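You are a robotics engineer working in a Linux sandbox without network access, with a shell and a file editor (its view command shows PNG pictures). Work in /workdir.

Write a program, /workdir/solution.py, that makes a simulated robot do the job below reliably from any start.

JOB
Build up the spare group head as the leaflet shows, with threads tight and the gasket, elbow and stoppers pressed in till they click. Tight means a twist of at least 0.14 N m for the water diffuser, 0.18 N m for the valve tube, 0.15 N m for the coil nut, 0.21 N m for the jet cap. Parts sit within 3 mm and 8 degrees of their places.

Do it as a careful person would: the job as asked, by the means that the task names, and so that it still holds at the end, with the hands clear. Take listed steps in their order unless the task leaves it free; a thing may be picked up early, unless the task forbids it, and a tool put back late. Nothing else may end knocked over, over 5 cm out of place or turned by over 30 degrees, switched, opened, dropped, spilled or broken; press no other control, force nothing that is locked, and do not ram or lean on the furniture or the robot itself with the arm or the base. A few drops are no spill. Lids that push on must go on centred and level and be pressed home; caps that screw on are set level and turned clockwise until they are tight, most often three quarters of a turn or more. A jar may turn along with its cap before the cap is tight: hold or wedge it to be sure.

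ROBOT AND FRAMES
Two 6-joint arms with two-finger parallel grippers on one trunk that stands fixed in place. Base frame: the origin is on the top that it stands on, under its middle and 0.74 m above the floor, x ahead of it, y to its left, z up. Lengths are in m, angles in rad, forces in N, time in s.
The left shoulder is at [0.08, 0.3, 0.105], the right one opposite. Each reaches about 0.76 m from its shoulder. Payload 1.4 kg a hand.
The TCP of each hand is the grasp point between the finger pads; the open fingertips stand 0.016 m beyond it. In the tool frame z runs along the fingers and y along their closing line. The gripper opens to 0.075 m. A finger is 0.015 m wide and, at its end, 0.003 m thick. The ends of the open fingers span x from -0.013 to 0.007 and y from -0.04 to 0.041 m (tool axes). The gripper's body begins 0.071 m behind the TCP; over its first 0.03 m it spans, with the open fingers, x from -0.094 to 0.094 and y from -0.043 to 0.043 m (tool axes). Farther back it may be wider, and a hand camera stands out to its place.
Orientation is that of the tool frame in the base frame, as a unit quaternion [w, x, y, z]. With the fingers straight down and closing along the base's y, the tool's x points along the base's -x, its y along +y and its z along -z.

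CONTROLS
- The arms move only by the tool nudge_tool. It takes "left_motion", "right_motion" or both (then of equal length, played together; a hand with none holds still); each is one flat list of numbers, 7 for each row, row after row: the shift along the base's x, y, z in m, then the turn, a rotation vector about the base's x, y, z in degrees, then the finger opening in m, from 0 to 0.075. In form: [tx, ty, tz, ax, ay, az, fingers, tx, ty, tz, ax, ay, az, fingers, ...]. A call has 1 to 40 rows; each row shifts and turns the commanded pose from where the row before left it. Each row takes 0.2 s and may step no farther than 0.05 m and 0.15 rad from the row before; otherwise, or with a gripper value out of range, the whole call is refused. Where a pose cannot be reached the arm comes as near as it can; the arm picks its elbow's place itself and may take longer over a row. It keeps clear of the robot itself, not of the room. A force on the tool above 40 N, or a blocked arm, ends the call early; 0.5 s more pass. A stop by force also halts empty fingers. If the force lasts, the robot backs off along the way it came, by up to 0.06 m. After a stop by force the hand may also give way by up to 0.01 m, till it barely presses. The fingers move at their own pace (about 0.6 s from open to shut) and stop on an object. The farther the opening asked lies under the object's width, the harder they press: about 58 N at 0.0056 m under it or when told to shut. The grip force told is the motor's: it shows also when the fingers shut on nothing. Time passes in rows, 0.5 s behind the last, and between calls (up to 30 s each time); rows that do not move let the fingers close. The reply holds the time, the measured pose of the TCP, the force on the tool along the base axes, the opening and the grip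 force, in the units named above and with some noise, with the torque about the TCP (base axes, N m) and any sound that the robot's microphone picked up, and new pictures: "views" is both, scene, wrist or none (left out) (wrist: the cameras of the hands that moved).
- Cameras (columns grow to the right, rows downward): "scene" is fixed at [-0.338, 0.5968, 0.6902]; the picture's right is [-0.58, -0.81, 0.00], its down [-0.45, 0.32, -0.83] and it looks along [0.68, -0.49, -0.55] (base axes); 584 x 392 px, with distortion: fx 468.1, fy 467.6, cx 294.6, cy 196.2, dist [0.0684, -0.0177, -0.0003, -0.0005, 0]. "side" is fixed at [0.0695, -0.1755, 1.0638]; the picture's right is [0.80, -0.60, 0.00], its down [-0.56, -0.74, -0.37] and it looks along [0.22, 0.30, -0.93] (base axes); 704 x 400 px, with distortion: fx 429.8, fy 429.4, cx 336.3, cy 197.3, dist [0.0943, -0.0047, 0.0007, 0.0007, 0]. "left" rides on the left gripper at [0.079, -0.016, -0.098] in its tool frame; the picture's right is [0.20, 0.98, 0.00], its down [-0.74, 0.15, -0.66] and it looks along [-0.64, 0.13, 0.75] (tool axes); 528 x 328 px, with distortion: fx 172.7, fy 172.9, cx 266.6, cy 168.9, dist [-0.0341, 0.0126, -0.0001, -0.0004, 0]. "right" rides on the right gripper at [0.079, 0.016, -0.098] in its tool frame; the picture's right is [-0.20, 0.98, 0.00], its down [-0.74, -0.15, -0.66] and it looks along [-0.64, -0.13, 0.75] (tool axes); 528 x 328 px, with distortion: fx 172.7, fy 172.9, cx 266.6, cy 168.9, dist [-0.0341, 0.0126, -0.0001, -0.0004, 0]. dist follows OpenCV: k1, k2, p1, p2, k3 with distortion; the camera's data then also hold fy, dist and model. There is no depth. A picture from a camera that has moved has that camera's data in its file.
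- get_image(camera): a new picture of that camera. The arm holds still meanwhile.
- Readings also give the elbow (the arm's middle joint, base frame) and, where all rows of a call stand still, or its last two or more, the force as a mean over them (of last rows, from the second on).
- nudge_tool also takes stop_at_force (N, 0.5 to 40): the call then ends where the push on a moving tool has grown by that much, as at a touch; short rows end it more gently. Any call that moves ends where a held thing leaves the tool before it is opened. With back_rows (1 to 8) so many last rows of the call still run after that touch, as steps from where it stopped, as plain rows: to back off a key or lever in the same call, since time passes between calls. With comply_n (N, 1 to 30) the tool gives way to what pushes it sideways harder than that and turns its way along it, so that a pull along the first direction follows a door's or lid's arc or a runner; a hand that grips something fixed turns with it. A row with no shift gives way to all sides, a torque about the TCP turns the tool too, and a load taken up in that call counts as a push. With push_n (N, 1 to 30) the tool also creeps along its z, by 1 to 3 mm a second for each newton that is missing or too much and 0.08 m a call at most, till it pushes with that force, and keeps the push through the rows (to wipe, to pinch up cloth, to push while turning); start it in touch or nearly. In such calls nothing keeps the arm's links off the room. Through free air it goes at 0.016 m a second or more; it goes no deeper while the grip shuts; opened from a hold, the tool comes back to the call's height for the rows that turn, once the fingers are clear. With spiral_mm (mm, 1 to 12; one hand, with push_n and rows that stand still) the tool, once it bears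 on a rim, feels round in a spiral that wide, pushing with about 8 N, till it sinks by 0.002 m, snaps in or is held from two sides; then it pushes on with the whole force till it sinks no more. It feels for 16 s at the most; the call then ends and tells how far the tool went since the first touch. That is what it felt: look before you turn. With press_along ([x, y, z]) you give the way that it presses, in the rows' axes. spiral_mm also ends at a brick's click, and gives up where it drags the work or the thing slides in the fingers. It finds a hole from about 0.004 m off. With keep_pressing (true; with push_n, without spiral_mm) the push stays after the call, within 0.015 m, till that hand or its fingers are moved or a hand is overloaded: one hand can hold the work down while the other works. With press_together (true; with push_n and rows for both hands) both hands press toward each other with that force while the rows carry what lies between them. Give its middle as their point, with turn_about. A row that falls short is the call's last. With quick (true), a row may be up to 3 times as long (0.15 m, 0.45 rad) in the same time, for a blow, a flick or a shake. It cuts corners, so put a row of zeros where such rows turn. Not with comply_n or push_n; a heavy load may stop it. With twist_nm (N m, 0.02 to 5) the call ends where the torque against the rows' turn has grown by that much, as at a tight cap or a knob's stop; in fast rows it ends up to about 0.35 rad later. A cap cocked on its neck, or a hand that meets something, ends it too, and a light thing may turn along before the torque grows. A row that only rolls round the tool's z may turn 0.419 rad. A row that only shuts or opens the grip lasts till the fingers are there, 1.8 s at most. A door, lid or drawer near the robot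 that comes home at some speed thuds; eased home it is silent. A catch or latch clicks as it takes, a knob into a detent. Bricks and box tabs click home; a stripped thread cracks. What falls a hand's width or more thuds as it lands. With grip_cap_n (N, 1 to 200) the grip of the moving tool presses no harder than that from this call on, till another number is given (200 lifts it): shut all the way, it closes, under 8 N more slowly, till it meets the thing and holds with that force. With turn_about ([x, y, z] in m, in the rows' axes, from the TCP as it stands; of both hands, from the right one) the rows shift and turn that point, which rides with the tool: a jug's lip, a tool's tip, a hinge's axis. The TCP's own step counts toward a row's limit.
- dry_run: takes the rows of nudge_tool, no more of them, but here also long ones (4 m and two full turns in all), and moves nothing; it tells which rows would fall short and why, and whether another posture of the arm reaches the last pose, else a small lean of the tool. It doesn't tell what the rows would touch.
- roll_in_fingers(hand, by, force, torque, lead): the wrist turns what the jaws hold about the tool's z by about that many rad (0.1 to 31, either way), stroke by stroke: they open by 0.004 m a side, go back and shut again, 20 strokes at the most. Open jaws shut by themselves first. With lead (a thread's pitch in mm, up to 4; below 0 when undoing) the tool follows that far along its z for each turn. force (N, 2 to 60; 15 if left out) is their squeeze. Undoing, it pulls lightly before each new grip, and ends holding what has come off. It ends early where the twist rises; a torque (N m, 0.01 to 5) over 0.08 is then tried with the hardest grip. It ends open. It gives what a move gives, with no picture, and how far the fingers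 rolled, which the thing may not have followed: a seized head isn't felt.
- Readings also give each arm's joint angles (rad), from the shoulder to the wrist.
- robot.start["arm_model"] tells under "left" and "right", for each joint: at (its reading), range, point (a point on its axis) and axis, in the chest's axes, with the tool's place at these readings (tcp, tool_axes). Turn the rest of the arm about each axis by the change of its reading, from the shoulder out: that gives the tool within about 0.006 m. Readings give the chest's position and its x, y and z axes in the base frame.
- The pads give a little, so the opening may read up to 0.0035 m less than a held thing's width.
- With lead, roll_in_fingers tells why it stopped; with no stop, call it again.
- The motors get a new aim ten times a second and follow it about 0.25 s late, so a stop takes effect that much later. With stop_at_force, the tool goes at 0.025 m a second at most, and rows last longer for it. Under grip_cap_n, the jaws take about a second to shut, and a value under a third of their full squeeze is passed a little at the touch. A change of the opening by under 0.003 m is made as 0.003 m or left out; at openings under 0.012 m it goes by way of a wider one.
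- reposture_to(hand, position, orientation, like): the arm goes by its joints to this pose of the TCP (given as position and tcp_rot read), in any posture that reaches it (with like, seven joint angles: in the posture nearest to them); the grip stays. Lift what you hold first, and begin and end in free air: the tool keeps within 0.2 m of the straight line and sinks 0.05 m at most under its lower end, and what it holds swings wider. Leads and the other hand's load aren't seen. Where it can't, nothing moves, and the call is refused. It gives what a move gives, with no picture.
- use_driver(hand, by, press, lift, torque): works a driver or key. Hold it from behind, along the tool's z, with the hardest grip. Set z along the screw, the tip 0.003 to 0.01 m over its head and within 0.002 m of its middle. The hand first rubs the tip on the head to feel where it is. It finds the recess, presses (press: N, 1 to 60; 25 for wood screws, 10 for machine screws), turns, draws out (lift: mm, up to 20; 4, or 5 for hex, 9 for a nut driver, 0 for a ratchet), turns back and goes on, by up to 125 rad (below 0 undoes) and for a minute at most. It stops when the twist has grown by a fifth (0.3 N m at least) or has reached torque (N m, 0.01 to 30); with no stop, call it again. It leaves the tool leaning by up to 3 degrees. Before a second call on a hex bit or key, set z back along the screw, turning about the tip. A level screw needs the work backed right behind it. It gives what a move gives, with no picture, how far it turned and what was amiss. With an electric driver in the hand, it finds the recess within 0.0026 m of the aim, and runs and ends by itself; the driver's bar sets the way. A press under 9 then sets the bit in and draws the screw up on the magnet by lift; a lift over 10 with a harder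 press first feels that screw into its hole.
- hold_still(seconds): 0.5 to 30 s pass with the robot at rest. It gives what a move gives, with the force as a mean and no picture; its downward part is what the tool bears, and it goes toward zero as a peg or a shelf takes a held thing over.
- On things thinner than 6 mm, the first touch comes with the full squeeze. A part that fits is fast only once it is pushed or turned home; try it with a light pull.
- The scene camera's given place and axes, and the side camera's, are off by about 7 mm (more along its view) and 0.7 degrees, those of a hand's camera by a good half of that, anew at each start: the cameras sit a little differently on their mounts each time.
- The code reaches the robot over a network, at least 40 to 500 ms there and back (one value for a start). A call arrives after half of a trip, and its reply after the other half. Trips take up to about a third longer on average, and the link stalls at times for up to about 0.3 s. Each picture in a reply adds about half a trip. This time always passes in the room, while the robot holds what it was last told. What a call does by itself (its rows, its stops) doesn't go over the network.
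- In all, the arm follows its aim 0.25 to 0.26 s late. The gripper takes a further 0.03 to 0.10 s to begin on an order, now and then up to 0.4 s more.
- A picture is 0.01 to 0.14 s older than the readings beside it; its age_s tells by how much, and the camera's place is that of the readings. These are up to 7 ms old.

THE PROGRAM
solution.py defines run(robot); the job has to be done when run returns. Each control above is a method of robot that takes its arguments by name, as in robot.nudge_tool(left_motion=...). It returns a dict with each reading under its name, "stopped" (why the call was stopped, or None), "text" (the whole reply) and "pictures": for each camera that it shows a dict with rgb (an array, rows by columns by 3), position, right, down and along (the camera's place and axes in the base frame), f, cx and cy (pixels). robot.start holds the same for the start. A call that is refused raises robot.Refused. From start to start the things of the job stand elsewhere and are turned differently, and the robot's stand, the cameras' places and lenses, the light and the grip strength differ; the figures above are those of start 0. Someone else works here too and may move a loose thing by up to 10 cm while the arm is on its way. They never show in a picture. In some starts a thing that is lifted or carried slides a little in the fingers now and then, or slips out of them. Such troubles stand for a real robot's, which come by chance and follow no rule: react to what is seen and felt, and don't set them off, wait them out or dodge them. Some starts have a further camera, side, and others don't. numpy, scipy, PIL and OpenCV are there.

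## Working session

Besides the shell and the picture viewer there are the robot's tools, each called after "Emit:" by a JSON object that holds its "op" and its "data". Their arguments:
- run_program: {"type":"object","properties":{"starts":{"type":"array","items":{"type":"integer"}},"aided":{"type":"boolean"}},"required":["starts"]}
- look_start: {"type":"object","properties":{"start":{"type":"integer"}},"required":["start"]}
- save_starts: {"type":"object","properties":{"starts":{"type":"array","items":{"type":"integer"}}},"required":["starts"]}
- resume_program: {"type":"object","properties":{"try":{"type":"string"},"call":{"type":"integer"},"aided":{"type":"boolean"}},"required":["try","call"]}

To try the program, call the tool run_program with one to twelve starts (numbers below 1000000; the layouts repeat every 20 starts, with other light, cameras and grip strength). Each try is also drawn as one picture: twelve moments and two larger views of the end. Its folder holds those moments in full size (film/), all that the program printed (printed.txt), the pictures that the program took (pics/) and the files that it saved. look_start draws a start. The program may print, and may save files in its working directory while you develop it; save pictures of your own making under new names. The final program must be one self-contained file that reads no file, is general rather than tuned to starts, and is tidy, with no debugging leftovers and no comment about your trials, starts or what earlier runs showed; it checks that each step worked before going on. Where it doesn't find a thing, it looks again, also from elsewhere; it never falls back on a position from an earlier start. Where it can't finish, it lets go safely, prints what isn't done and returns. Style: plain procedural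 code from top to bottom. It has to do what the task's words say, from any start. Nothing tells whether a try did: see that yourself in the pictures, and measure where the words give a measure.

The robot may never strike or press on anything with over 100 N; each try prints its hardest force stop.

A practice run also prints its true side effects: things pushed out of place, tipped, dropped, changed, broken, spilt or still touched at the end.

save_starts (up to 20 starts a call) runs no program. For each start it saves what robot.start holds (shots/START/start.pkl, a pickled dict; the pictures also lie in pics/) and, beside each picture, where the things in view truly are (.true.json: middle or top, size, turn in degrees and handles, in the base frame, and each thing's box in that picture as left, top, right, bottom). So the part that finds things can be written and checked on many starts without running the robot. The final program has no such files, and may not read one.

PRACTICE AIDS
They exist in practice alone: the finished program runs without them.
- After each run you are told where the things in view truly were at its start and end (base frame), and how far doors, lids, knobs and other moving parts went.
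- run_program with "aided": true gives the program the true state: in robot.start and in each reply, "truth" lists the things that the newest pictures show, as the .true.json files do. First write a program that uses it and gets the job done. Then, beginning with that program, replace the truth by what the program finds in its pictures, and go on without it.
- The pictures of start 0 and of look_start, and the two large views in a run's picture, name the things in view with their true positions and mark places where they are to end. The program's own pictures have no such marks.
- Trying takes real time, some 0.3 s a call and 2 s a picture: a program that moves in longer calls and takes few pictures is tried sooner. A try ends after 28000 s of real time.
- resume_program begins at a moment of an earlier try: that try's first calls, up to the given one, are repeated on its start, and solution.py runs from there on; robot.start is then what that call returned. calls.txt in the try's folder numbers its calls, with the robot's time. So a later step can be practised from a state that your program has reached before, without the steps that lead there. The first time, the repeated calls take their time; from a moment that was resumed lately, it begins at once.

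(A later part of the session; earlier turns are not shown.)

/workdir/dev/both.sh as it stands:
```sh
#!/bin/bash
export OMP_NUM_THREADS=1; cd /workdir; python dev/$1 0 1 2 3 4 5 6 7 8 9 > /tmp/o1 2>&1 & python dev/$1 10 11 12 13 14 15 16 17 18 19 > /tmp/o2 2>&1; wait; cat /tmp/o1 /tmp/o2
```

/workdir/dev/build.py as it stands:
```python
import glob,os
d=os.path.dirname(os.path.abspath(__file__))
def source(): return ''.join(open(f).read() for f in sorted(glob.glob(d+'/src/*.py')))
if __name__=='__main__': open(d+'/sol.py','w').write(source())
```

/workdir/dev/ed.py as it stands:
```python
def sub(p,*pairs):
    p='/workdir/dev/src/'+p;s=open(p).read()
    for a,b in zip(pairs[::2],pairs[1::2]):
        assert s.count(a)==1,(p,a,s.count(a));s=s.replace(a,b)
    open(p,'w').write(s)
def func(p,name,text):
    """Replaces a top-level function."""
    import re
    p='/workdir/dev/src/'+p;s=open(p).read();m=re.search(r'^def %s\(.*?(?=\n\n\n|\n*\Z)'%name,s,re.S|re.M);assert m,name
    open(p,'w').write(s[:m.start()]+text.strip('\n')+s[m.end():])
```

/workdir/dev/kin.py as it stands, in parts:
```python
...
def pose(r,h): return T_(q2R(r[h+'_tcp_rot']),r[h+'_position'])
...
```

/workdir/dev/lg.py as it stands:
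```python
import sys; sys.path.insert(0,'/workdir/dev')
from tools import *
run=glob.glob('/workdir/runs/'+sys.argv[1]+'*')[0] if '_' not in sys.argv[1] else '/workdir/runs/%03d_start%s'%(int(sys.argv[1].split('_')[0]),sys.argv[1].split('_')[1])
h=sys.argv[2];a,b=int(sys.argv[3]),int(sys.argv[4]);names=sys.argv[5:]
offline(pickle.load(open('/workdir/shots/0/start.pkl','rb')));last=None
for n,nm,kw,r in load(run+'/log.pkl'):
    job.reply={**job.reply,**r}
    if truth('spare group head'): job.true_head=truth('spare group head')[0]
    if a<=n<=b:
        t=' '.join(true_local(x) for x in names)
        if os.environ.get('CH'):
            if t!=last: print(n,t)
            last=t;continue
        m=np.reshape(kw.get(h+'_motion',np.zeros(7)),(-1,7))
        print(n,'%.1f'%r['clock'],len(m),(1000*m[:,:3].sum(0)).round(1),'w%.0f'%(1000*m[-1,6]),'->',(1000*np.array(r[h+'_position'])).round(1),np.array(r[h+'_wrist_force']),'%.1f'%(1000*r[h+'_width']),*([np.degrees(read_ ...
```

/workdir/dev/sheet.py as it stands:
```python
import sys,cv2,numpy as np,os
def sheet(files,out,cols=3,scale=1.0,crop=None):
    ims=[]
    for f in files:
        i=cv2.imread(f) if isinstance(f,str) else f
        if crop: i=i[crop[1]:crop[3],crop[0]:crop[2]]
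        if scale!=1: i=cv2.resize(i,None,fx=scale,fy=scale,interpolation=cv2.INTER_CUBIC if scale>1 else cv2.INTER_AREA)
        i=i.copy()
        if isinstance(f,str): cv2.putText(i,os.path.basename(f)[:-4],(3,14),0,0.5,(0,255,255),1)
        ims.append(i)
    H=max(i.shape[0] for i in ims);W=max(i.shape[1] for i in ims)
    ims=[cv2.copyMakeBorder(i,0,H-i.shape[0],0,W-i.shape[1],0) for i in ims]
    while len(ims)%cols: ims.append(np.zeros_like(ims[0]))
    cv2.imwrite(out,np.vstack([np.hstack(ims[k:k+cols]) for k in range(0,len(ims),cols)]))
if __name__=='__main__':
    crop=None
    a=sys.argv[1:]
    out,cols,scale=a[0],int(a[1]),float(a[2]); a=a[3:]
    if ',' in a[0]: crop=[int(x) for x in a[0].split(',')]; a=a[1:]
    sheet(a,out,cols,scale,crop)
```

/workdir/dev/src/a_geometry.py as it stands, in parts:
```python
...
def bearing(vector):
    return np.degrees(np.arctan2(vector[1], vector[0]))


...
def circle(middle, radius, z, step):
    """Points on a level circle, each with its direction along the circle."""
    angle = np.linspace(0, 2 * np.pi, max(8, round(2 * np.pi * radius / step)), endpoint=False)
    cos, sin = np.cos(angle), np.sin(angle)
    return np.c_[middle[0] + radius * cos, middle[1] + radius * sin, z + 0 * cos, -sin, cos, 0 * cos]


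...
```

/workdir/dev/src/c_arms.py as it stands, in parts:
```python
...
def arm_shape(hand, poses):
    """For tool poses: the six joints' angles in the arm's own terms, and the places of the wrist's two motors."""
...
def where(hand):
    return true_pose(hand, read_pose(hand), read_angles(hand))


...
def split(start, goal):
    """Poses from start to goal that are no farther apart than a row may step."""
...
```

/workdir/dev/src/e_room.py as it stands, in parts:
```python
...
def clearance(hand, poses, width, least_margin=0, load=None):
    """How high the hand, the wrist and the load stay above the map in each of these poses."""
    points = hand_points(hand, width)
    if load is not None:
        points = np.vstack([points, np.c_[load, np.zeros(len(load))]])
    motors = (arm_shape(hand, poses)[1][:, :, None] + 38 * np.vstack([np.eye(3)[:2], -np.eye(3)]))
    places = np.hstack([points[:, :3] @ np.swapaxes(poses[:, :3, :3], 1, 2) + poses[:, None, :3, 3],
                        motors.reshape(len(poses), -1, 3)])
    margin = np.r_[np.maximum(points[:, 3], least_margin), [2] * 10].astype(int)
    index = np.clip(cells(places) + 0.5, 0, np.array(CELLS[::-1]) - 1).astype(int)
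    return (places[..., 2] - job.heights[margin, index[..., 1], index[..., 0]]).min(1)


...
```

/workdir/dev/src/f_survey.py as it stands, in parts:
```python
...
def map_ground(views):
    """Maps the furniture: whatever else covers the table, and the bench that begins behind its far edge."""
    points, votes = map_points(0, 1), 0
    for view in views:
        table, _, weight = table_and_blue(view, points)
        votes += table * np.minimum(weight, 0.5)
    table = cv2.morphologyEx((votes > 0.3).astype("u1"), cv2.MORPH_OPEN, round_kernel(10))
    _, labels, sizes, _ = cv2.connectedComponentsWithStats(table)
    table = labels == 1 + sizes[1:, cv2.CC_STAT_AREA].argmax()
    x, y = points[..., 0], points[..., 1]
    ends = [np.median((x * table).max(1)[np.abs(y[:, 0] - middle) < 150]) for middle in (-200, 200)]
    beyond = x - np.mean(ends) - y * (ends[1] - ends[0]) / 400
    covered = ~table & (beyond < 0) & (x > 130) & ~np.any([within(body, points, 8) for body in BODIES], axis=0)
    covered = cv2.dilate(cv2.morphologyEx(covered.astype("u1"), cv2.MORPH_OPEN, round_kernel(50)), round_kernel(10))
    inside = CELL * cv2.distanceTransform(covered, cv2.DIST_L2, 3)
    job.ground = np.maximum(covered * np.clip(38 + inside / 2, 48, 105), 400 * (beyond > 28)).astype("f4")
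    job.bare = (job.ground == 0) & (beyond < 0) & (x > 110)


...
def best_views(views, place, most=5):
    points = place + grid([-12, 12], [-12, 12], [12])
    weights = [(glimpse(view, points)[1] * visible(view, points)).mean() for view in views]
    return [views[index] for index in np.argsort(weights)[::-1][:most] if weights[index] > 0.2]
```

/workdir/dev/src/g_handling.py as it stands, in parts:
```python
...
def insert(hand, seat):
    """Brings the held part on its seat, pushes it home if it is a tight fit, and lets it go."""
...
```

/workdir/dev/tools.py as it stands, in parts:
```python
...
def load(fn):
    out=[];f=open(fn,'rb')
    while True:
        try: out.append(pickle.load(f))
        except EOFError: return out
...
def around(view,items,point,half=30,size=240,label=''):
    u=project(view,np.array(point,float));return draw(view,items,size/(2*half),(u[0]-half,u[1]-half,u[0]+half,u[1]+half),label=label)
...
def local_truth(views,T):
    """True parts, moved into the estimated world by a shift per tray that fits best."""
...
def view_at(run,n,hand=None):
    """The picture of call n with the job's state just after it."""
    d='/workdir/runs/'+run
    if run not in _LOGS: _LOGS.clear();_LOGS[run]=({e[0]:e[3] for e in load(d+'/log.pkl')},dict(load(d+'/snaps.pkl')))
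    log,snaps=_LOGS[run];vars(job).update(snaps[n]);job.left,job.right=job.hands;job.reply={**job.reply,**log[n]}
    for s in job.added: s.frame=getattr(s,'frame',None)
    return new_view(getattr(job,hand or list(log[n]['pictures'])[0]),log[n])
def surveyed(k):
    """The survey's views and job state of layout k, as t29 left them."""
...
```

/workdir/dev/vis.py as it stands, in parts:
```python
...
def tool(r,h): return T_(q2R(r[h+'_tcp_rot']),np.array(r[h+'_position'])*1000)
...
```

```bash
cd /workdir; grep -v " obs " runs/039_start0/notes.txt | cut -c1-170 | head -100
```

```text
STEP copper ring 220 clock 372.3 14:36:37
 plan 220 right cost 0.2 lean 0 direct
  pick m0.60 n110 err [ 1.7 -2.  -0.1] yaw 90 tilt 0.0/0
  gripped 230 28.6 21.7 [-1.2 -0.4 -0.2]
  low m0.49 n101 err [ 1.5 -0.1 -0.1] yaw 90 tilt 0.2/0
  held [-0.5 -0. ]:0.60 m0.58 n101 err [ 1.6 -0.9 -0.2] yaw 90 tilt 0.5/0
  held [-0.5 -0. ]:0.62 m0.59 n101 err [ 1.4  0.2 -0.4] yaw 90 tilt 0.6/1
  low 236 [ 0.7 -0.9 11.9] lag -1.1 [0.4 1.  0. ] <-48.7 95.1 z8-10 y63 t0>
  low 237 [1.1 0.7 9.5] lag 0.4 [0.5 0.3 0.5] <-49.9 94.4 z5-7 y63 t0>
  low 238 [2.3 1.6 8.1] lag 3.0 [-0.3  0.8  0. ] <-51.1 93.7 z3-6 y63 t1>
  low 239 [2.3 1.9 7.7] lag 6.6 [ 0.2 -0.5  0.1] <-52.4 93.0 z3-6 y63 t1>
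  open 241 <-53.3 93.3 z0-2 y63 t0>
 plan 242 right cost 6.0 lean 0 direct
  pick m0.62 n106 err [ 1.   0.8 -0.8] yaw 90 tilt 0.0/0
  low 248 [ 1.1  1.5 21.8] lag 1.8 [ 1.1  1.1 -0.6] <-53.3 93.3 z0-2 y63 t0>
  low 249 [-0.2 -0.6 16.2] lag 0.2 [-1.6 -1.6  0. ] <-53.3 93.3 z0-2 y63 t0>
  low 250 [ 0.7 -0.7 15.6] lag 3.6 [ 0.  -0.6  0.7] <-53.3 93.3 z0-2 y63 t0>
  low 251 [ 0.8  0.5 14.9] lag 6.9 [1.4 0.  1.1] <-53.3 93.3 z0-2 y63 t0>
  #252 nudge_tool: the right forearm leant on something, up to 4 N
  low 252 [ 1.1  0.6 14.7] lag 10.7 [-1.3 -1.1  0.7] <-53.3 93.3 z0-2 y63 t0>
  feel m0.57 n131 err [-0.8 -0.2  1.8] yaw 90 tilt 0.0/0
  low 257 [-1.8  0.  15. ] lag 2.0 [-0.5 -0.7 -0.8] <-53.3 93.3 z0-2 y63 t0>
  low 258 [-1.   1.  14.1] lag 5.1 [ 0.3 -0.4  1.4] <-53.3 93.3 z0-2 y63 t0>
  #259 nudge_tool: the right forearm leant on something, up to 5 N
  low 259 [ 1.3  0.9 11.8] lag 6.9 [ 2.  -0.3  2.5] <-53.3 93.3 z0-2 y63 t0>
  low 260 [ 2.4 -0.1 10.5] lag 9.5 [-0.9 -1.9  0.6] <-53.3 93.3 z0-2 y63 t0>
  feel m0.60 n130 err [-0.5 -0.4  0.4] yaw 90 tilt 0.0/0
  #262 nudge_tool: the right forearm leant on something, up to 5 N | stopped in row 1 (right hand): the force on the tool passed its limit at 40 N (the readings are from 
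TROUBLE stopped in row 1 (right hand): the force on the tool passed its limit at 40 N (the readings are from after the stop); the commanded pose is now the measured one <
 plan 265 right cost 6.0 lean 0 direct
  pick m0.58 n108 err [ 2.1  0.7 -0.3] yaw 90 tilt 0.0/0
  low 271 [ 0.4  0.3 20.8] lag 0.8 [-1.2  0.   0.6] <-52.4 93.0 z0-2 y63 t0>
  low 272 [ 0.2 -0.2 17.5] lag 1.5 [-0.1 -0.1 -0.1] <-52.4 93.0 z0-2 y63 t0>
  low 273 [ 1.7 -0.7 14.9] lag 2.9 [ 0.1 -1.2  0. ] <-52.4 93.0 z0-2 y63 t0>
  low 274 [ 1.3  0.3 13.7] lag 5.7 [ 0.9 -0.9  2. ] <-52.4 93.0 z0-2 y63 t0>
  low 275 [ 1.4  1.1 14. ] lag 10.0 [-0.9 -1.6  1.1] <-52.4 93.0 z0-2 y63 t0>
  feel m0.58 n130 err [-0.6 -0.   1.5] yaw 90 tilt 0.0/0
  low 280 [-1.  -0.2 13.8] lag 0.8 [ 0.1 -0.5 -0.1] <-52.4 93.0 z0-2 y63 t0>
  low 281 [-0.3 -0.5 12.4] lag 3.4 [-1.  -2.2  1.1] <-52.4 93.0 z0-2 y63 t0>
  #282 nudge_tool: the right forearm leant on something, up to 4 N
  low 282 [-0.6 -0.  13.4] lag 8.4 [-0.8 -1.8  0.5] <-52.4 93.0 z0-2 y63 t0>
  feel m0.56 n128 err [-1.9 -0.6  2.6] yaw 90 tilt 0.0/0
  #284 nudge_tool: the right forearm leant on something, up to 4 N
  gripped 284 0.0 28.7 [-2.4  1.6  1.7]
TROUBLE the fingers missed the copper ring <-52.4 93.0 z0-2 y63 t0>
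 plan 287 right cost 0.0 lean 0 direct
  pick m0.60 n108 err [ 1.  -1.1  2.3] yaw 90 tilt 0.0/0
  low 293 [ 0.7 -0.5 18.2] lag -1.8 [-0.3  0.4  0. ] <-52.4 93.0 z0-2 y63 t0>
  low 294 [ 1.1  0.3 15.1] lag -0.9 [ 0.1 -0.4 -0.1] <-52.4 93.0 z0-2 y63 t0>
  low 295 [ 1.7  0.6 14.6] lag 2.6 [ 1.5  0.9 -0.6] <-52.4 93.0 z0-2 y63 t0>
  low 296 [ 1.6  0.9 13.9] lag 5.9 [-0.5 -0.1  1.2] <-52.4 93.0 z0-2 y63 t0>
  #297 nudge_tool: the right forearm leant on something, up to 11 N
  low 297 [ 2.5  1.2 14.4] lag 10.4 [-0.3 -1.7  0.4] <-52.4 93.0 z0-2 y63 t0>
  feel m0.57 n130 err [ 0.2 -0.9  1.5] yaw 90 tilt 0.0/0
  low 302 [ 0.9  1.3 14.9] lag 1.9 [ 1.2 -0.4  0.6] <-52.4 93.0 z0-2 y63 t0>
  #303 nudge_tool: the right forearm leant on something, up to 5 N
  low 303 [ 1.1  1.6 14.6] lag 5.6 [ 0.4 -0.4  1.8] <-52.4 93.0 z0-2 y63 t0>
  #304 nudge_tool: the right forearm leant on something, up to 7 N
  low 304 [ 1.6  1.3 13.4] lag 8.4 [0.3 0.3 1.3] <-52.4 93.0 z0-2 y63 t0>
  #305 nudge_tool: the right forearm leant on something, up to 6 N
  feel m0.59 n130 err [-1.5 -0.4 -0. ] yaw 90 tilt 0.0/0
  #306 nudge_tool: the right forearm leant on something, up to 5 N
  #307 nudge_tool: the right forearm leant on something, up to 6 N
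  #308 nudge_tool: the right forearm leant on something, up to 5 N
  #309 nudge_tool: the right forearm leant on something, up to 6 N
  low 309 [ 0.6  0.4 16. ] lag 3.0 [ 2.1 -0.7  3.5] <-52.4 93.0 z0-2 y63 t0>
  #310 nudge_tool: the right forearm leant on something, up to 8 N
  low 310 [ 0.6  0.4 15.8] lag 6.8 [ 1.1 -0.8  1.4] <-52.4 93.0 z0-2 y63 t0>
  #311 nudge_tool: the right forearm leant on something, up to 10 N
  low 311 [ 1.1  0.1 15.6] lag 10.6 [0.  0.2 0.9] <-52.4 93.0 z0-2 y63 t0>
  #312 nudge_tool: the right forearm leant on something, up to 10 N
  feel m0.56 n130 err [-2.2 -0.6  0.5] yaw 90 tilt 0.0/0
  #313 nudge_tool: the right forearm leant on something, up to 9 N
  gripped 313 0.0 26.8 [-1.6  1.   1.3]
FAILED Traceback (most recent call last):
  File "solution.py", line 16, in run
    hand,seat=fetch(p)
              ~~~~~^^^
  File "/workdir/dev/src/h_job.py", line 16, in fetch
    if pick_up(plan.hand, part, plan.hold):
       ~~~~~~~^^^^^^^^^^^^^^^^^^^^^^^^^^^^
  File "/workdir/dev/src/g_handling.py", line 215, in pick_up
    raise Trouble("the fingers missed the %s" % part.name)
tools.Trouble: the fingers missed the copper ring
```

```bash
cd /workdir; J=1 python dev/lg.py 39_0 right 248 253 | cut -c1-200; ls runs/039_start0/film | head -20; grep -c "leant" runs/03[48]_*/notes.txt
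```

```text
248 408.6 2 [ 0.7  0.4 -4. ] w42 -> [354.2 -18.6  28.9] [ 1.1  1.1 -0.6] 41.5 [44. 43. 68. 69. 91.  3.]  
249 409.6 2 [-0.9 -1.2 -4. ] w42 -> [352.9 -20.6  23.3] [-1.6 -1.6  0. ] 41.5 [44. 43. 69. 68. 91.  3.]  
250 410.6 2 [ 0.4  0.8 -4. ] w42 -> [353.8 -20.7  22.7] [ 0.  -0.6  0.7] 41.5 [43. 43. 69. 68. 90.  2.]  
251 411.6 2 [-0.5  0.9 -4. ] w42 -> [353.9 -19.5  22. ] [1.4 0.  1.1] 41.4 [44. 43. 70. 67. 91.  3.]  
252 412.6 2 [-0.6 -0.3 -4. ] w42 -> [354.2 -19.4  21.8] [-1.3 -1.1  0.7] 41.4 [43. 43. 69. 67. 91.  3.]  the right forearm leant on something, up to 4 N
253 413.5 2 [0. 0. 0.] w42 -> [354.2 -19.4  21.8] [-1.  -0.4  0.9] 41.4 [43. 43. 69. 67. 91.  3.]  
00_0s.png
01_24s.png
02_43s.png
03_94s.png
04_120s.png
05_142s.png
06_186s.png
07_219s.png
08_275s.png
09_340s.png
10_398s.png
11_484s.png
runs/034_start0/notes.txt:5
runs/034_start1/notes.txt:0
runs/034_start2/notes.txt:2
runs/034_start3/notes.txt:0
runs/034_start4/notes.txt:0
runs/034_start5/notes.txt:0
runs/038_start0/notes.txt:0
runs/038_start3/notes.txt:0
runs/038_start4/notes.txt:0
runs/038_start7/notes.txt:0
runs/038_start8/notes.txt:0
runs/038_start9/notes.txt:0
```

View /workdir/runs/039_start0/film.png

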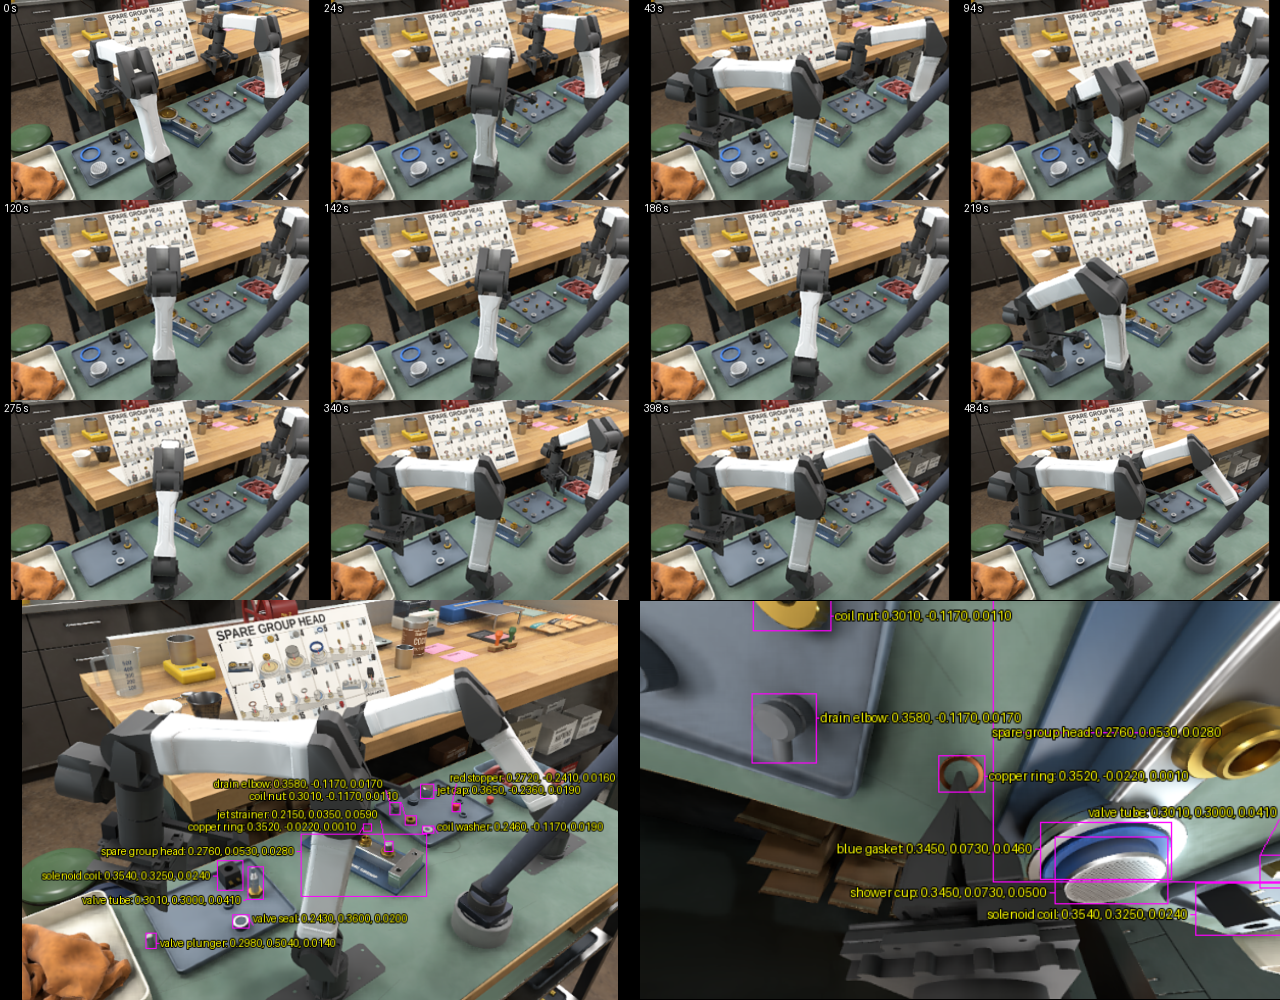

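```bash
cd /workdir; grep -B2 "leant" runs/034_start[02]/notes.txt | cut -c1-160 | head -24; cat > /tmp/a.py <<'E'
import sys;sys.path.insert(0,'/workdir/dev')
from tools import *
for run,n,h in (('039_start0',253,'right'),):
    v=view_at(run,n,h);job.ground,job.bare=pickle.load(open('/workdir/runs/038_start0/ground.pkl','rb'));hand=v.hand
    print('tool',v.tool[:3,3],'motors',arm_shape(hand,v.tool[None])[1],hand.links,hand.wrist)
    for y in(-200,-100,0,50,100,200): print(y,CORNER[0]+CELL*np.argmax(job.ground[(y+800)//2]>300),end='; ')
t=json.load(open(glob.glob('/workdir/shots/0/pics/000_scene.true.json')[0]));print([x['name'] for x in (t.get('things',t) if isinstance(t,dict) else t)])
E
python /tmp/a.py
```

```text
runs/034_start0/notes.txt-  low 476 [-0.2  0.3 12.6] lag -1.4 [-1.8  1.9 -0.4] <-50.0 97.6 z0-3 y14 t0>
runs/034_start0/notes.txt-  low 477 [ 0.5 -0.1  9.8] lag -0.2 [0.  0.4 0.1] <-50.0 97.6 z0-3 y14 t0>
runs/034_start0/notes.txt:  #478 nudge_tool: the left forearm leant on something, up to 4 N
--
runs/034_start0/notes.txt-  low 493 [ 2.3 -0.1 10. ] lag 4.0 [-0.3  0.4  1. ] <-50.0 97.6 z0-3 y14 t0>
runs/034_start0/notes.txt-  low 494 [ 2.6 -0.7 10. ] lag 8.0 [-2.5  2.5  0. ] <-50.0 97.6 z0-3 y14 t0>
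runs/034_start0/notes.txt:  #495 nudge_tool: the left forearm leant on something, up to 5 N
--
runs/034_start0/notes.txt-  low 506 [ 2.1 -2.5 11.2] lag 1.1 [-0.1 -1.2 -0.6] <-50.0 97.6 z0-3 y14 t0>
runs/034_start0/notes.txt-  low 507 [ 1.6 -2.  10.7] lag 4.6 [-0.5  0.4 -0.6] <-50.0 97.6 z0-3 y14 t0>
runs/034_start0/notes.txt:  #508 nudge_tool: the left forearm leant on something, up to 5 N
--
runs/034_start0/notes.txt-  low 520 [ 1.2 -2.4 12.7] lag 2.6 [-1.2 -0.2  0.3] <-50.0 97.6 z0-3 y14 t0>
runs/034_start0/notes.txt-  low 521 [ 1.6 -2.5 10.7] lag 4.6 [-1.   2.3  0.1] <-50.0 97.6 z0-3 y14 t0>
runs/034_start0/notes.txt:  #522 nudge_tool: the left forearm leant on something, up to 4 N
--
runs/034_start0/notes.txt-  low 533 [ 0.2  0.  13.5] lag -0.5 [-0.4  0.   0.2] <-50.0 97.6 z0-3 y14 t0>
runs/034_start0/notes.txt-  low 534 [ 1.  -1.6 12.1] lag 2.1 [0.5 0.1 0.6] <-50.0 97.6 z0-3 y14 t0>
runs/034_start0/notes.txt:  #535 nudge_tool: the left forearm leant on something, up to 4 N
--
runs/034_start2/notes.txt-   obs right tray m0.74 n147 [-0.5 -0.8  0.4  0.1  0.6  0.1] chi 3
runs/034_start2/notes.txt-  pick m0.27 n85 err [-4.9 -2.5 -0.4] yaw 1 tilt 0.1/0
runs/034_start2/notes.txt:  #599 nudge_tool: the right forearm leant on something, up to 5 N
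runs/034_start2/notes.txt:  #600 nudge_tool: the right forearm leant on something, up to 5 N
tool [355.11 -20.56  17.45] motors [[[388.55   5.75 258.05]
  [418.17  33.3  184.29]]] [264.06 252.21  74.  ] [ -44.01   -0.06 -166.34]
-200 474; -100 474; 0 474; 50 474; 100 474; 200 474; ['spare group head', 'shower cup', 'valve seal', 'valve plunger', 'solenoid coil', 'coil washer', 'flow jet', 'jet strainer', 'copper ring', 'water diffuser', 'blue gasket', 'valve tube', 'coil nut', 'drain elbow', 'jet cap', 'red stopper']
```

View /workdir/runs/039_start0/film/11_484s.png

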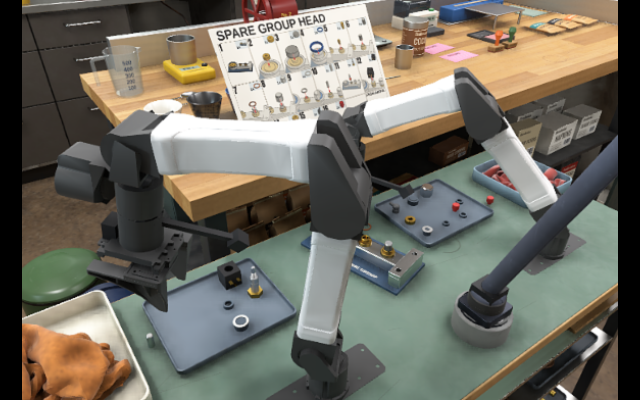

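```bash
cd /workdir; cat > /tmp/a.py <<'E'
import sys;sys.path.insert(0,'/workdir/dev')
from tools import *
ims=[]
for k in (0,2,5,9,13,17):
    st=pickle.load(open('/workdir/shots/%d/start.pkl'%k,'rb'));d=pickle.load(open(f'/tmp/cal/j{k}.pkl','rb'));g=d['ground']
    xs=[CORNER[0]+CELL*np.argmax(g[(y+800)//2]>300)-28 for y in(-300,300)];print(k,xs,list(st['pictures']))
    for cam in ('scene','side'):
        if cam not in st['pictures']: ims.append(np.zeros((520,780,3),'u1'));continue
        p=st['pictures'][cam];im=cv2.resize(p['rgb'][...,::-1].copy(),None,fx=1.3,fy=1.3);R=np.array([p['right'],p['down'],p['along']])
        for z,c in((0,(255,0,255)),(160,(0,0,255))):
            P=np.array([[np.interp(y,[-300,300],xs),y,z] for y in range(-300,301,25)])/1000-p['position'];Q=P@R.T
            uv,_=cv2.projectPoints(Q,np.zeros(3),np.zeros(3),np.array([[p['f'],0,p['cx']],[0,p['fy'],p['cy']],[0,0,1]]),np.array(p['dist']))
            for u in uv[:,0]: cv2.circle(im,tuple((u*1.3).astype(int)),2,c,-1)
        o=np.zeros((520,780,3),'u1');im=im[:520,:780];o[:im.shape[0],:im.shape[1]]=im;ims.append(o)
sheet([cv2.resize(i,None,fx=.66,fy=.66,interpolation=cv2.INTER_AREA) for i in ims],'/tmp/z.png',4)
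E
python /tmp/a.py
```

```text
0 [np.int64(446), np.int64(446)] ['scene', 'right', 'left', 'side']
2 [np.int64(444), np.int64(448)] ['scene', 'right', 'left', 'side']
5 [np.int64(386), np.int64(392)] ['scene', 'right', 'left', 'side']
9 [np.int64(436), np.int64(448)] ['scene', 'right', 'left', 'side']
13 [np.int64(450), np.int64(442)] ['scene', 'right', 'left', 'side']
17 [np.int64(436), np.int64(464)] ['scene', 'right', 'left', 'side']
```

View /tmp/z.png

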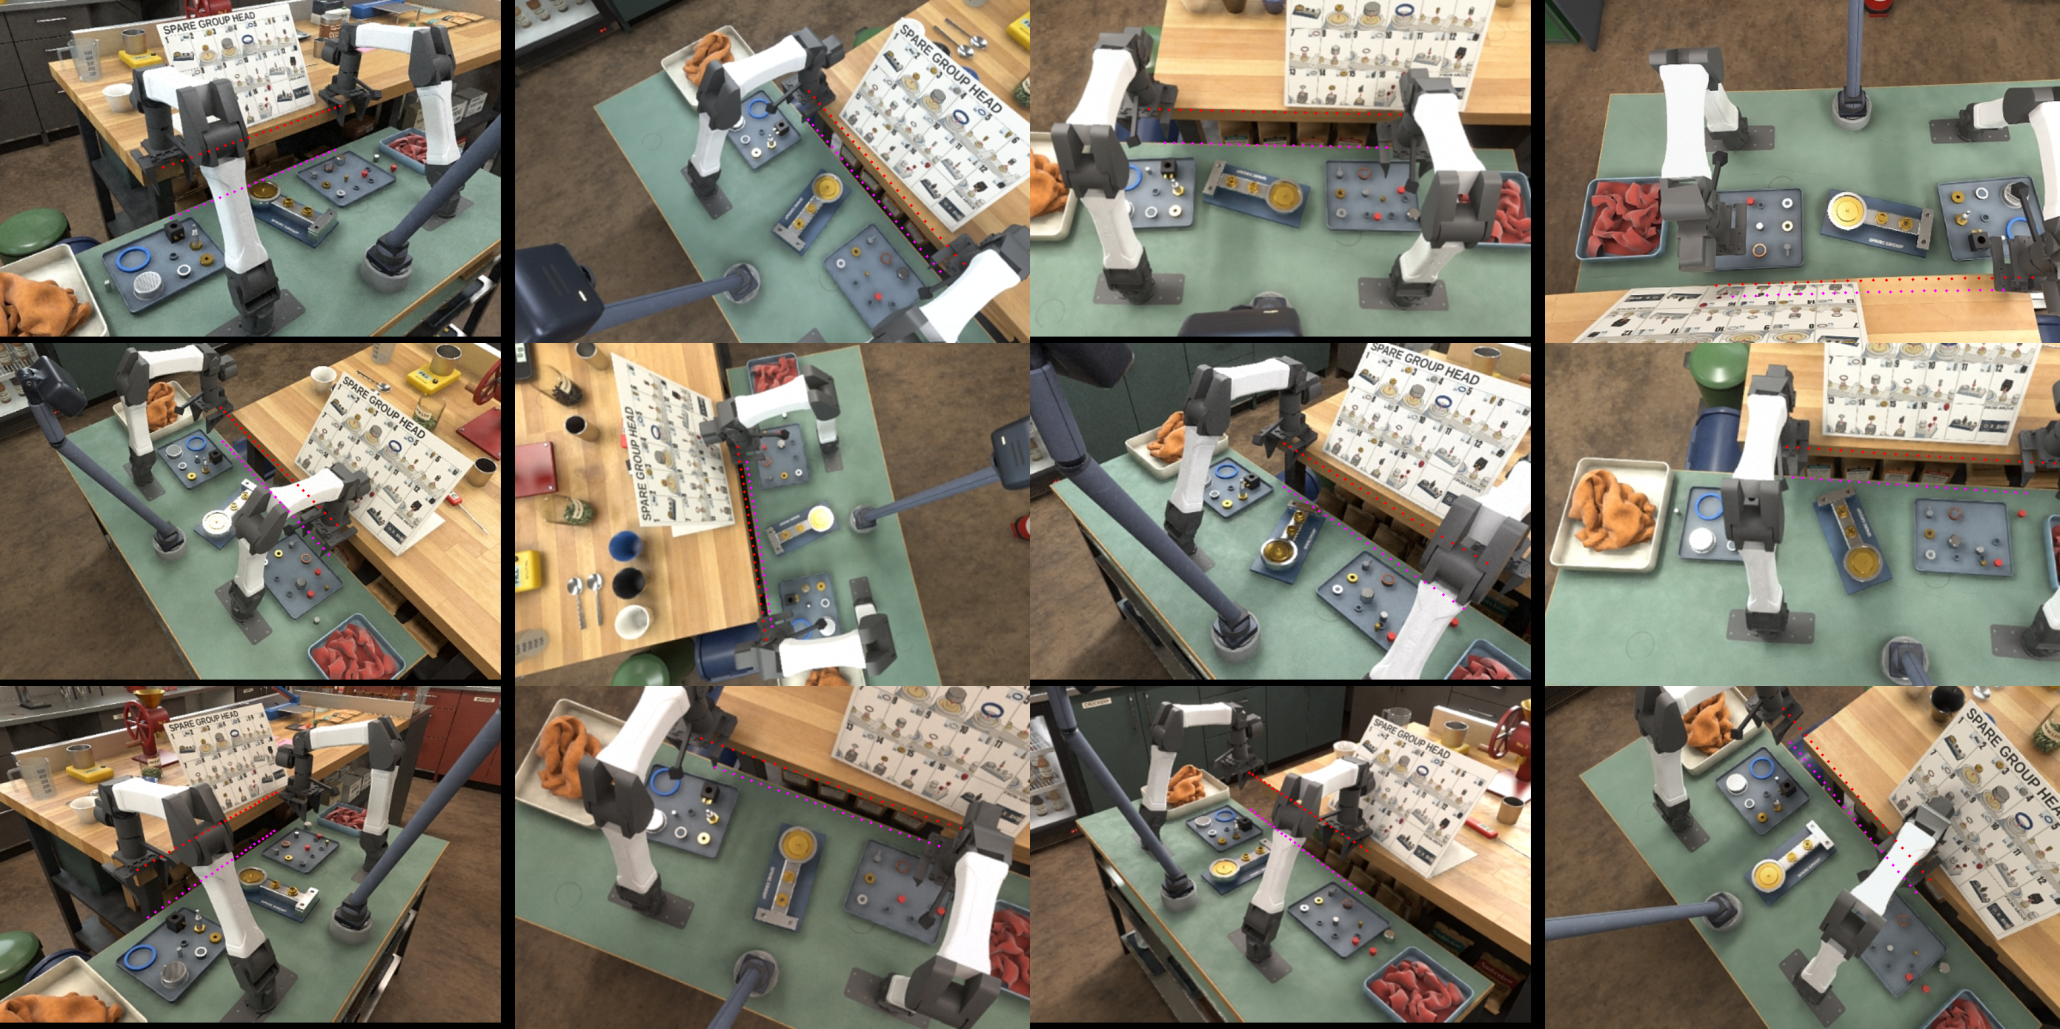

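```bash
cd /workdir; cat > /tmp/a.py <<'E'
import sys;sys.path.insert(0,'/workdir/dev')
from tools import *
for run in sorted(glob.glob('/workdir/runs/03[489]_*')):
    name=run.split('/')[-1];g=pickle.load(open((run if '039' not in run else '/workdir/runs/038_start0')+'/ground.pkl','rb'))[0];snaps=dict(load(run+'/snaps.pkl'))
    edge=CORNER[0]+CELL*np.argmax(g>300,1)-28;hit=[];free=[]
    for n,nm,kw,r in load(run+'/log.pkl'):
        if n<23 or n not in snaps: continue
        vars(job).update(snaps[n]);job.reply={**job.reply,**r}
        for h in job.hands:
            if h.name+'_motion' in kw:
                m=arm_shape(h,where(h)[None])[1][0,1];b=m[0]-edge[int((m[1]+800)/2)]
                (hit if 'leant' in r['text'] else free).append((round(b),round(m[2]),round(bearing(m[:2]-h.base))))
    print(name,'hit',sorted(set(hit))[:4],'free',sorted(set(f for f in free if f[1]<200))[-3:],sorted(set(f for f in free if f[1]>=200))[-2:])
E
python /tmp/a.py
```

```text
034_start0 hit [(-23, 185, -45), (-21, 186, -45)] free [(-20, 185, -45), (-20, 193, -45), (-20, 194, -45)] [(-19, 201, 14), (-18, 201, 15)]
034_start1 hit [] free [(-24, 199, 15), (-23, 198, 10), (-23, 198, 11)] [(-22, 234, -15), (-21, 235, -14)]
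034_start2 hit [(-28, 202, 22), (-27, 203, 22)] free [(-40, 189, 22), (-40, 191, 22), (-24, 199, 10)] [(-23, 220, 10), (-23, 233, 11)]
034_start3 hit [] free [(-26, 197, 19), (-25, 197, 19), (-25, 198, 19)] [(-26, 228, 19), (-26, 229, 19)]
034_start4 hit [] free [(-43, 189, 32), (-42, 190, 32), (-42, 193, 32)] [(-43, 225, 32), (-42, 202, 32)]
034_start5 hit [] free [(-22, 195, 12), (-22, 197, 14), (-21, 196, 12)] [(-20, 224, 12), (-20, 235, -11)]
038_start0 hit [] free [(-22, 197, 14), (-22, 197, 25), (-22, 198, 14)] [(-20, 261, -30), (-19, 207, 14)]
038_start3 hit [] free [(-28, 191, 23), (-26, 195, 19), (-26, 197, 19)] [(-26, 209, 19), (-26, 211, 19)]
038_start4 hit [] free [(-51, 197, 24), (-46, 190, 32), (-46, 192, 32)] [(-32, 247, 47), (-32, 273, 47)]
038_start7 hit [] free [(-28, 190, 22), (-22, 195, 17), (-21, 196, 17)] [(-21, 222, 17), (-20, 208, 17)]
038_start8 hit [] free [(-56, 191, 39), (-56, 191, 40), (-55, 192, 40)] [(-25, 259, 45), (-25, 273, 45)]
038_start9 hit [] free [(-45, 199, 25), (-44, 195, 25), (-44, 196, 25)] [(-43, 222, 25), (-31, 296, -23)]
039_start0 hit [(-32, 183, 43), (-32, 184, 43), (-32, 185, 43), (-31, 183, 43)] free [(-23, 194, 25), (-23, 196, 25), (-22, 198, 25)] [(-24, 230, 25), (-23, 212, 25)]
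```

```bash
cd /workdir; cat > /tmp/e.py <<'E'
import sys; sys.path.insert(0,'/workdir/dev')
from ed import *
sub('e_room.py','38 * np.vstack([np.eye(3)[:2], -np.eye(3)]))','[52, 52, 38] * np.vstack([np.eye(3)[:2], -np.eye(3)]))')
sub('f_survey.py','400 * (beyond > 28)','400 * (beyond > 22)')
E
python /tmp/e.py; (dev/both.sh t29.py > /tmp/t29.out 2>&1 &) ; sleep 575; cat /tmp/o1 /tmp/o2
```

```text
0 t73 ['jet cap m0.48 d1 y1 t0']
   t6 diff:l0/0(200) cup:l0/0 gask:l1/0 jet:r0/0 stra:r0/0 ring:r1/0 cap:r4/0(230) seal:l0/0 plun:l0/0 tube:l0/0(230) coil:l5/15 wash:l2/5 nut:l2/10(230) elbo:l12/20 stop:r0/0 stop:r0/0
1 t50 []
   t7 diff:l0/0(230) cup:l0/0 gask:l0/0 jet:r0/0 stra:r0/0 ring:r2/0 cap:r0/0(230) seal:l0/0 plun:l0/0 tube:l1/0(230) coil:l8/15 wash:r1/5 nut:r1/5(230) elbo:r5/15 stop:r1/0 stop:r0/0
2 t99 []
   t15 diff:l0/0(230) cup:l1/0 gask:l0/0 jet:r4/15 stra:r4/15 ring:r4/15 cap:r7/15(230) seal:l0/0 plun:l1/0 tube:l0/0(230) coil:l11/15 wash:l4/15 nut:r4/15(230) elbo:RELAYr[150.   0.] stop:r7/20 stop:r10/25
3 t91 []
   t10 diff:l0/0(230) cup:l0/0 gask:l0/0 jet:r0/0 stra:r0/0 ring:r1/0 cap:r0/0(100) seal:l0/0 plun:l0/0 tube:l0/0(230) coil:l5/15 wash:r1/5 nut:r2/10(230) elbo:l22/30 stop:r0/0 stop:RELAYr[ 155. -258.]
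4 t56 []
   t7 diff:l0/0(230) cup:l0/0 gask:l0/0 jet:r7/15 stra:r5/15 ring:r4/15 cap:r6/15(150) seal:l0/0 plun:l0/0 tube:l0/0(230) coil:l11/10 wash:l2/5 nut:l2/10(230) elbo:r10/20 stop:r14/30 stop:r10/25
5 t48 []
   t7 diff:l0/0(70) cup:l0/0 gask:l0/0 jet:r1/5 stra:r0/0 ring:r2/0 cap:r0/0(145) seal:l0/0 plun:l0/0 tube:l0/0(230) coil:l13/10 wash:r1/5 nut:r1/5(230) elbo:r6/15 stop:r3/5 stop:r1/0
6 t84 ['flow jet NONE']
   t6 diff:l0/0(85) cup:l0/0 gask:l0/0 jet: stra:r1/5 ring:r3/5 cap:r1/5(115) seal:l0/0 plun:l0/0 tube:l0/0(230) coil:l9/5 wash:r3/10 nut:r2/10(230) elbo:r6/15 stop:r8/20 stop:r23/35
10 t72 ['flow jet m0.67 d1 y8 t0', 'jet cap m0.48 d1 y0 t0']
   t7 diff:l0/0(235) cup:l0/0 gask:l0/0 jet:r2/10 stra:r2/10 ring:r3/10 cap:r3/0(230) seal:l0/0 plun:l0/0 tube:l0/0(230) coil:l10/5 wash:r2/10 nut:r2/10(230) elbo:r11/15 stop:r5/15 stop:r2/10
11 t74 ['jet strainer m0.84 d6 y0 t0', 'jet cap m0.51 d6 y1 t0']
   t7 diff:l0/0(245) cup:l0/0 gask:l0/0 jet:r7/20 stra:r7/20 ring:r7/20 cap:r9/20(235) seal:l0/0 plun:l1/0 tube:l0/0(235) coil:l6/10 wash:l2/5 nut:l2/10(235) elbo:r10/20 stop:r10/25 stop:r4/15
12 t96 ['drain elbow m0.62 d1 y21 t0']
   t6 diff:l0/0(240) cup:l0/0 gask:l0/0 jet:r2/10 stra:r2/10 ring:r2/10 cap:r4/15(230) seal:l0/0 plun:l0/0 tube:l0/0(230) coil:l4/5 wash:l0/0 nut:l0/0(230) elbo:l5/0 stop:r4/15 stop:r2/0
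13 t96 ['flow jet m0.69 d2 y9 t0', 'jet strainer m0.64 d139 y0 t0', 'jet cap m0.49 d1 y2 t0', 'drain elbow m0.43 d139 y121 t0']
   t6 diff:l0/0(230) cup:l0/0 gask:l0/0 jet:r0/0 stra:r0/0 ring:r1/0 cap:r2/0(100) seal:l0/0 plun:l0/0 tube:l0/0(230) coil:l5/15 wash:r2/10 nut:r2/10(230) elbo:r7/15 stop:r0/0 stop:r0/0
14 t97 ['jet strainer m0.63 d107 y0 t0', 'jet cap m0.48 d1 y2 t0', 'drain elbow m0.43 d106 y105 t0']
   t6 diff:l0/0(230) cup:l0/0 gask:l0/0 jet:r0/0 stra:r1/0 ring:r1/0 cap:r1/0(230) seal:l0/0 plun:l0/0 tube:l0/0(230) coil:l5/15 wash:r4/10 nut:r4/15(230) elbo:r8/15 stop:r0/0 stop:r2/0
15 t51 []
   t7 diff:l0/0(230) cup:l0/0 gask:l0/0 jet:r2/10 stra:r2/10 ring:r3/10 cap:r4/10(230) seal:l0/0 plun:l0/0 tube:l0/0(230) coil:l12/10 wash:r2/10 nut:r2/10(230) elbo:r12/15 stop:r7/10 stop:r4/15
```

```bash
cd /workdir; sleep 200; tail -n 6 /tmp/o1; tail -n 8 /tmp/o2; cat > dev/t40.py <<'E'
import sys; sys.path.insert(0,'/workdir/dev')
from tools import *
ims=[]
for k,names in ((13,('jet strainer','drain elbow')),(14,('jet strainer','drain elbow')),(12,('jet strainer','drain elbow')),(6,('flow jet',)),(16,('flow jet',)),(19,('flow jet',)),(0,('valve plunger',)),(5,('valve plunger',))):
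    views,T=surveyed(k)
    for p in local_truth(views,T):
        if p.name in names:
            for v in best_views(views,p.pose[:3,3])[:4]: ims.append(around(v,[],p.pose[:3,3]+[0,0,10],22,200,'%d %s'%(k,p.name)))
sheet(ims,'/tmp/z.png',8)
E
python dev/t40.py
```

```text
6 t84 ['flow jet NONE']
   t6 diff:l0/0(85) cup:l0/0 gask:l0/0 jet: stra:r1/5 ring:r3/5 cap:r1/5(115) seal:l0/0 plun:l0/0 tube:l0/0(230) coil:l9/5 wash:r3/10 nut:r2/10(230) elbo:r6/15 stop:r8/20 stop:r23/35
7 t72 ['valve tube m0.49 d1 y1 t0']
   t7 diff:l0/0(230) cup:l0/0 gask:l0/0 jet:r0/0 stra:r0/0 ring:r1/0 cap:r4/0(230) seal:l0/0 plun:l1/0 tube:l0/0(230) coil:l5/15 wash:r2/10 nut:r2/10(230) elbo:r12/15 stop:r0/0 stop:r0/0
8 t77 []
   t7 diff:l0/0(235) cup:l0/0 gask:l0/0 jet:l7/20 stra:r7/20 ring:r7/20 cap:r7/20(135) seal:l0/0 plun:l0/0 tube:l0/0(120) coil:l6/15 wash:l1/5 nut:l1/5(110) elbo:l5/10 stop:r25/30 stop:r3/10
14 t97 ['jet strainer m0.63 d107 y0 t0', 'jet cap m0.48 d1 y2 t0', 'drain elbow m0.43 d106 y105 t0']
   t6 diff:l0/0(230) cup:l0/0 gask:l0/0 jet:r0/0 stra:r1/0 ring:r1/0 cap:r1/0(230) seal:l0/0 plun:l0/0 tube:l0/0(230) coil:l5/15 wash:r4/10 nut:r4/15(230) elbo:r8/15 stop:r0/0 stop:r2/0
15 t51 []
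   t7 diff:l0/0(230) cup:l0/0 gask:l0/0 jet:r2/10 stra:r2/10 ring:r3/10 cap:r4/10(230) seal:l0/0 plun:l0/0 tube:l0/0(230) coil:l12/10 wash:r2/10 nut:r2/10(230) elbo:r12/15 stop:r7/10 stop:r4/15
16 t93 ['flow jet m0.53 d2 y26 t90']
   t13 diff:l0/0(230) cup:l0/0 gask:l0/0 jet:RELAYr[ 143. -183.] stra:r1/5 ring:r2/0 cap:r1/5(235) seal:l0/0 plun:l0/0 tube:l0/0(230) coil:l6/10 wash:r2/10 nut:r2/10(230) elbo:l18/20 stop:r0/0 stop:r2/10
17 t82 []
   t7 diff:l0/0(80) cup:l0/0 gask:l0/0 jet:r0/0 stra:r0/0 ring:r1/0 cap:r1/0(230) seal:l0/0 plun:l2/0 tube:l1/5(230) coil:l15/20 wash:r1/5 nut:r1/5(225) elbo:r3/10 stop:r1/0 stop:r0/0
```

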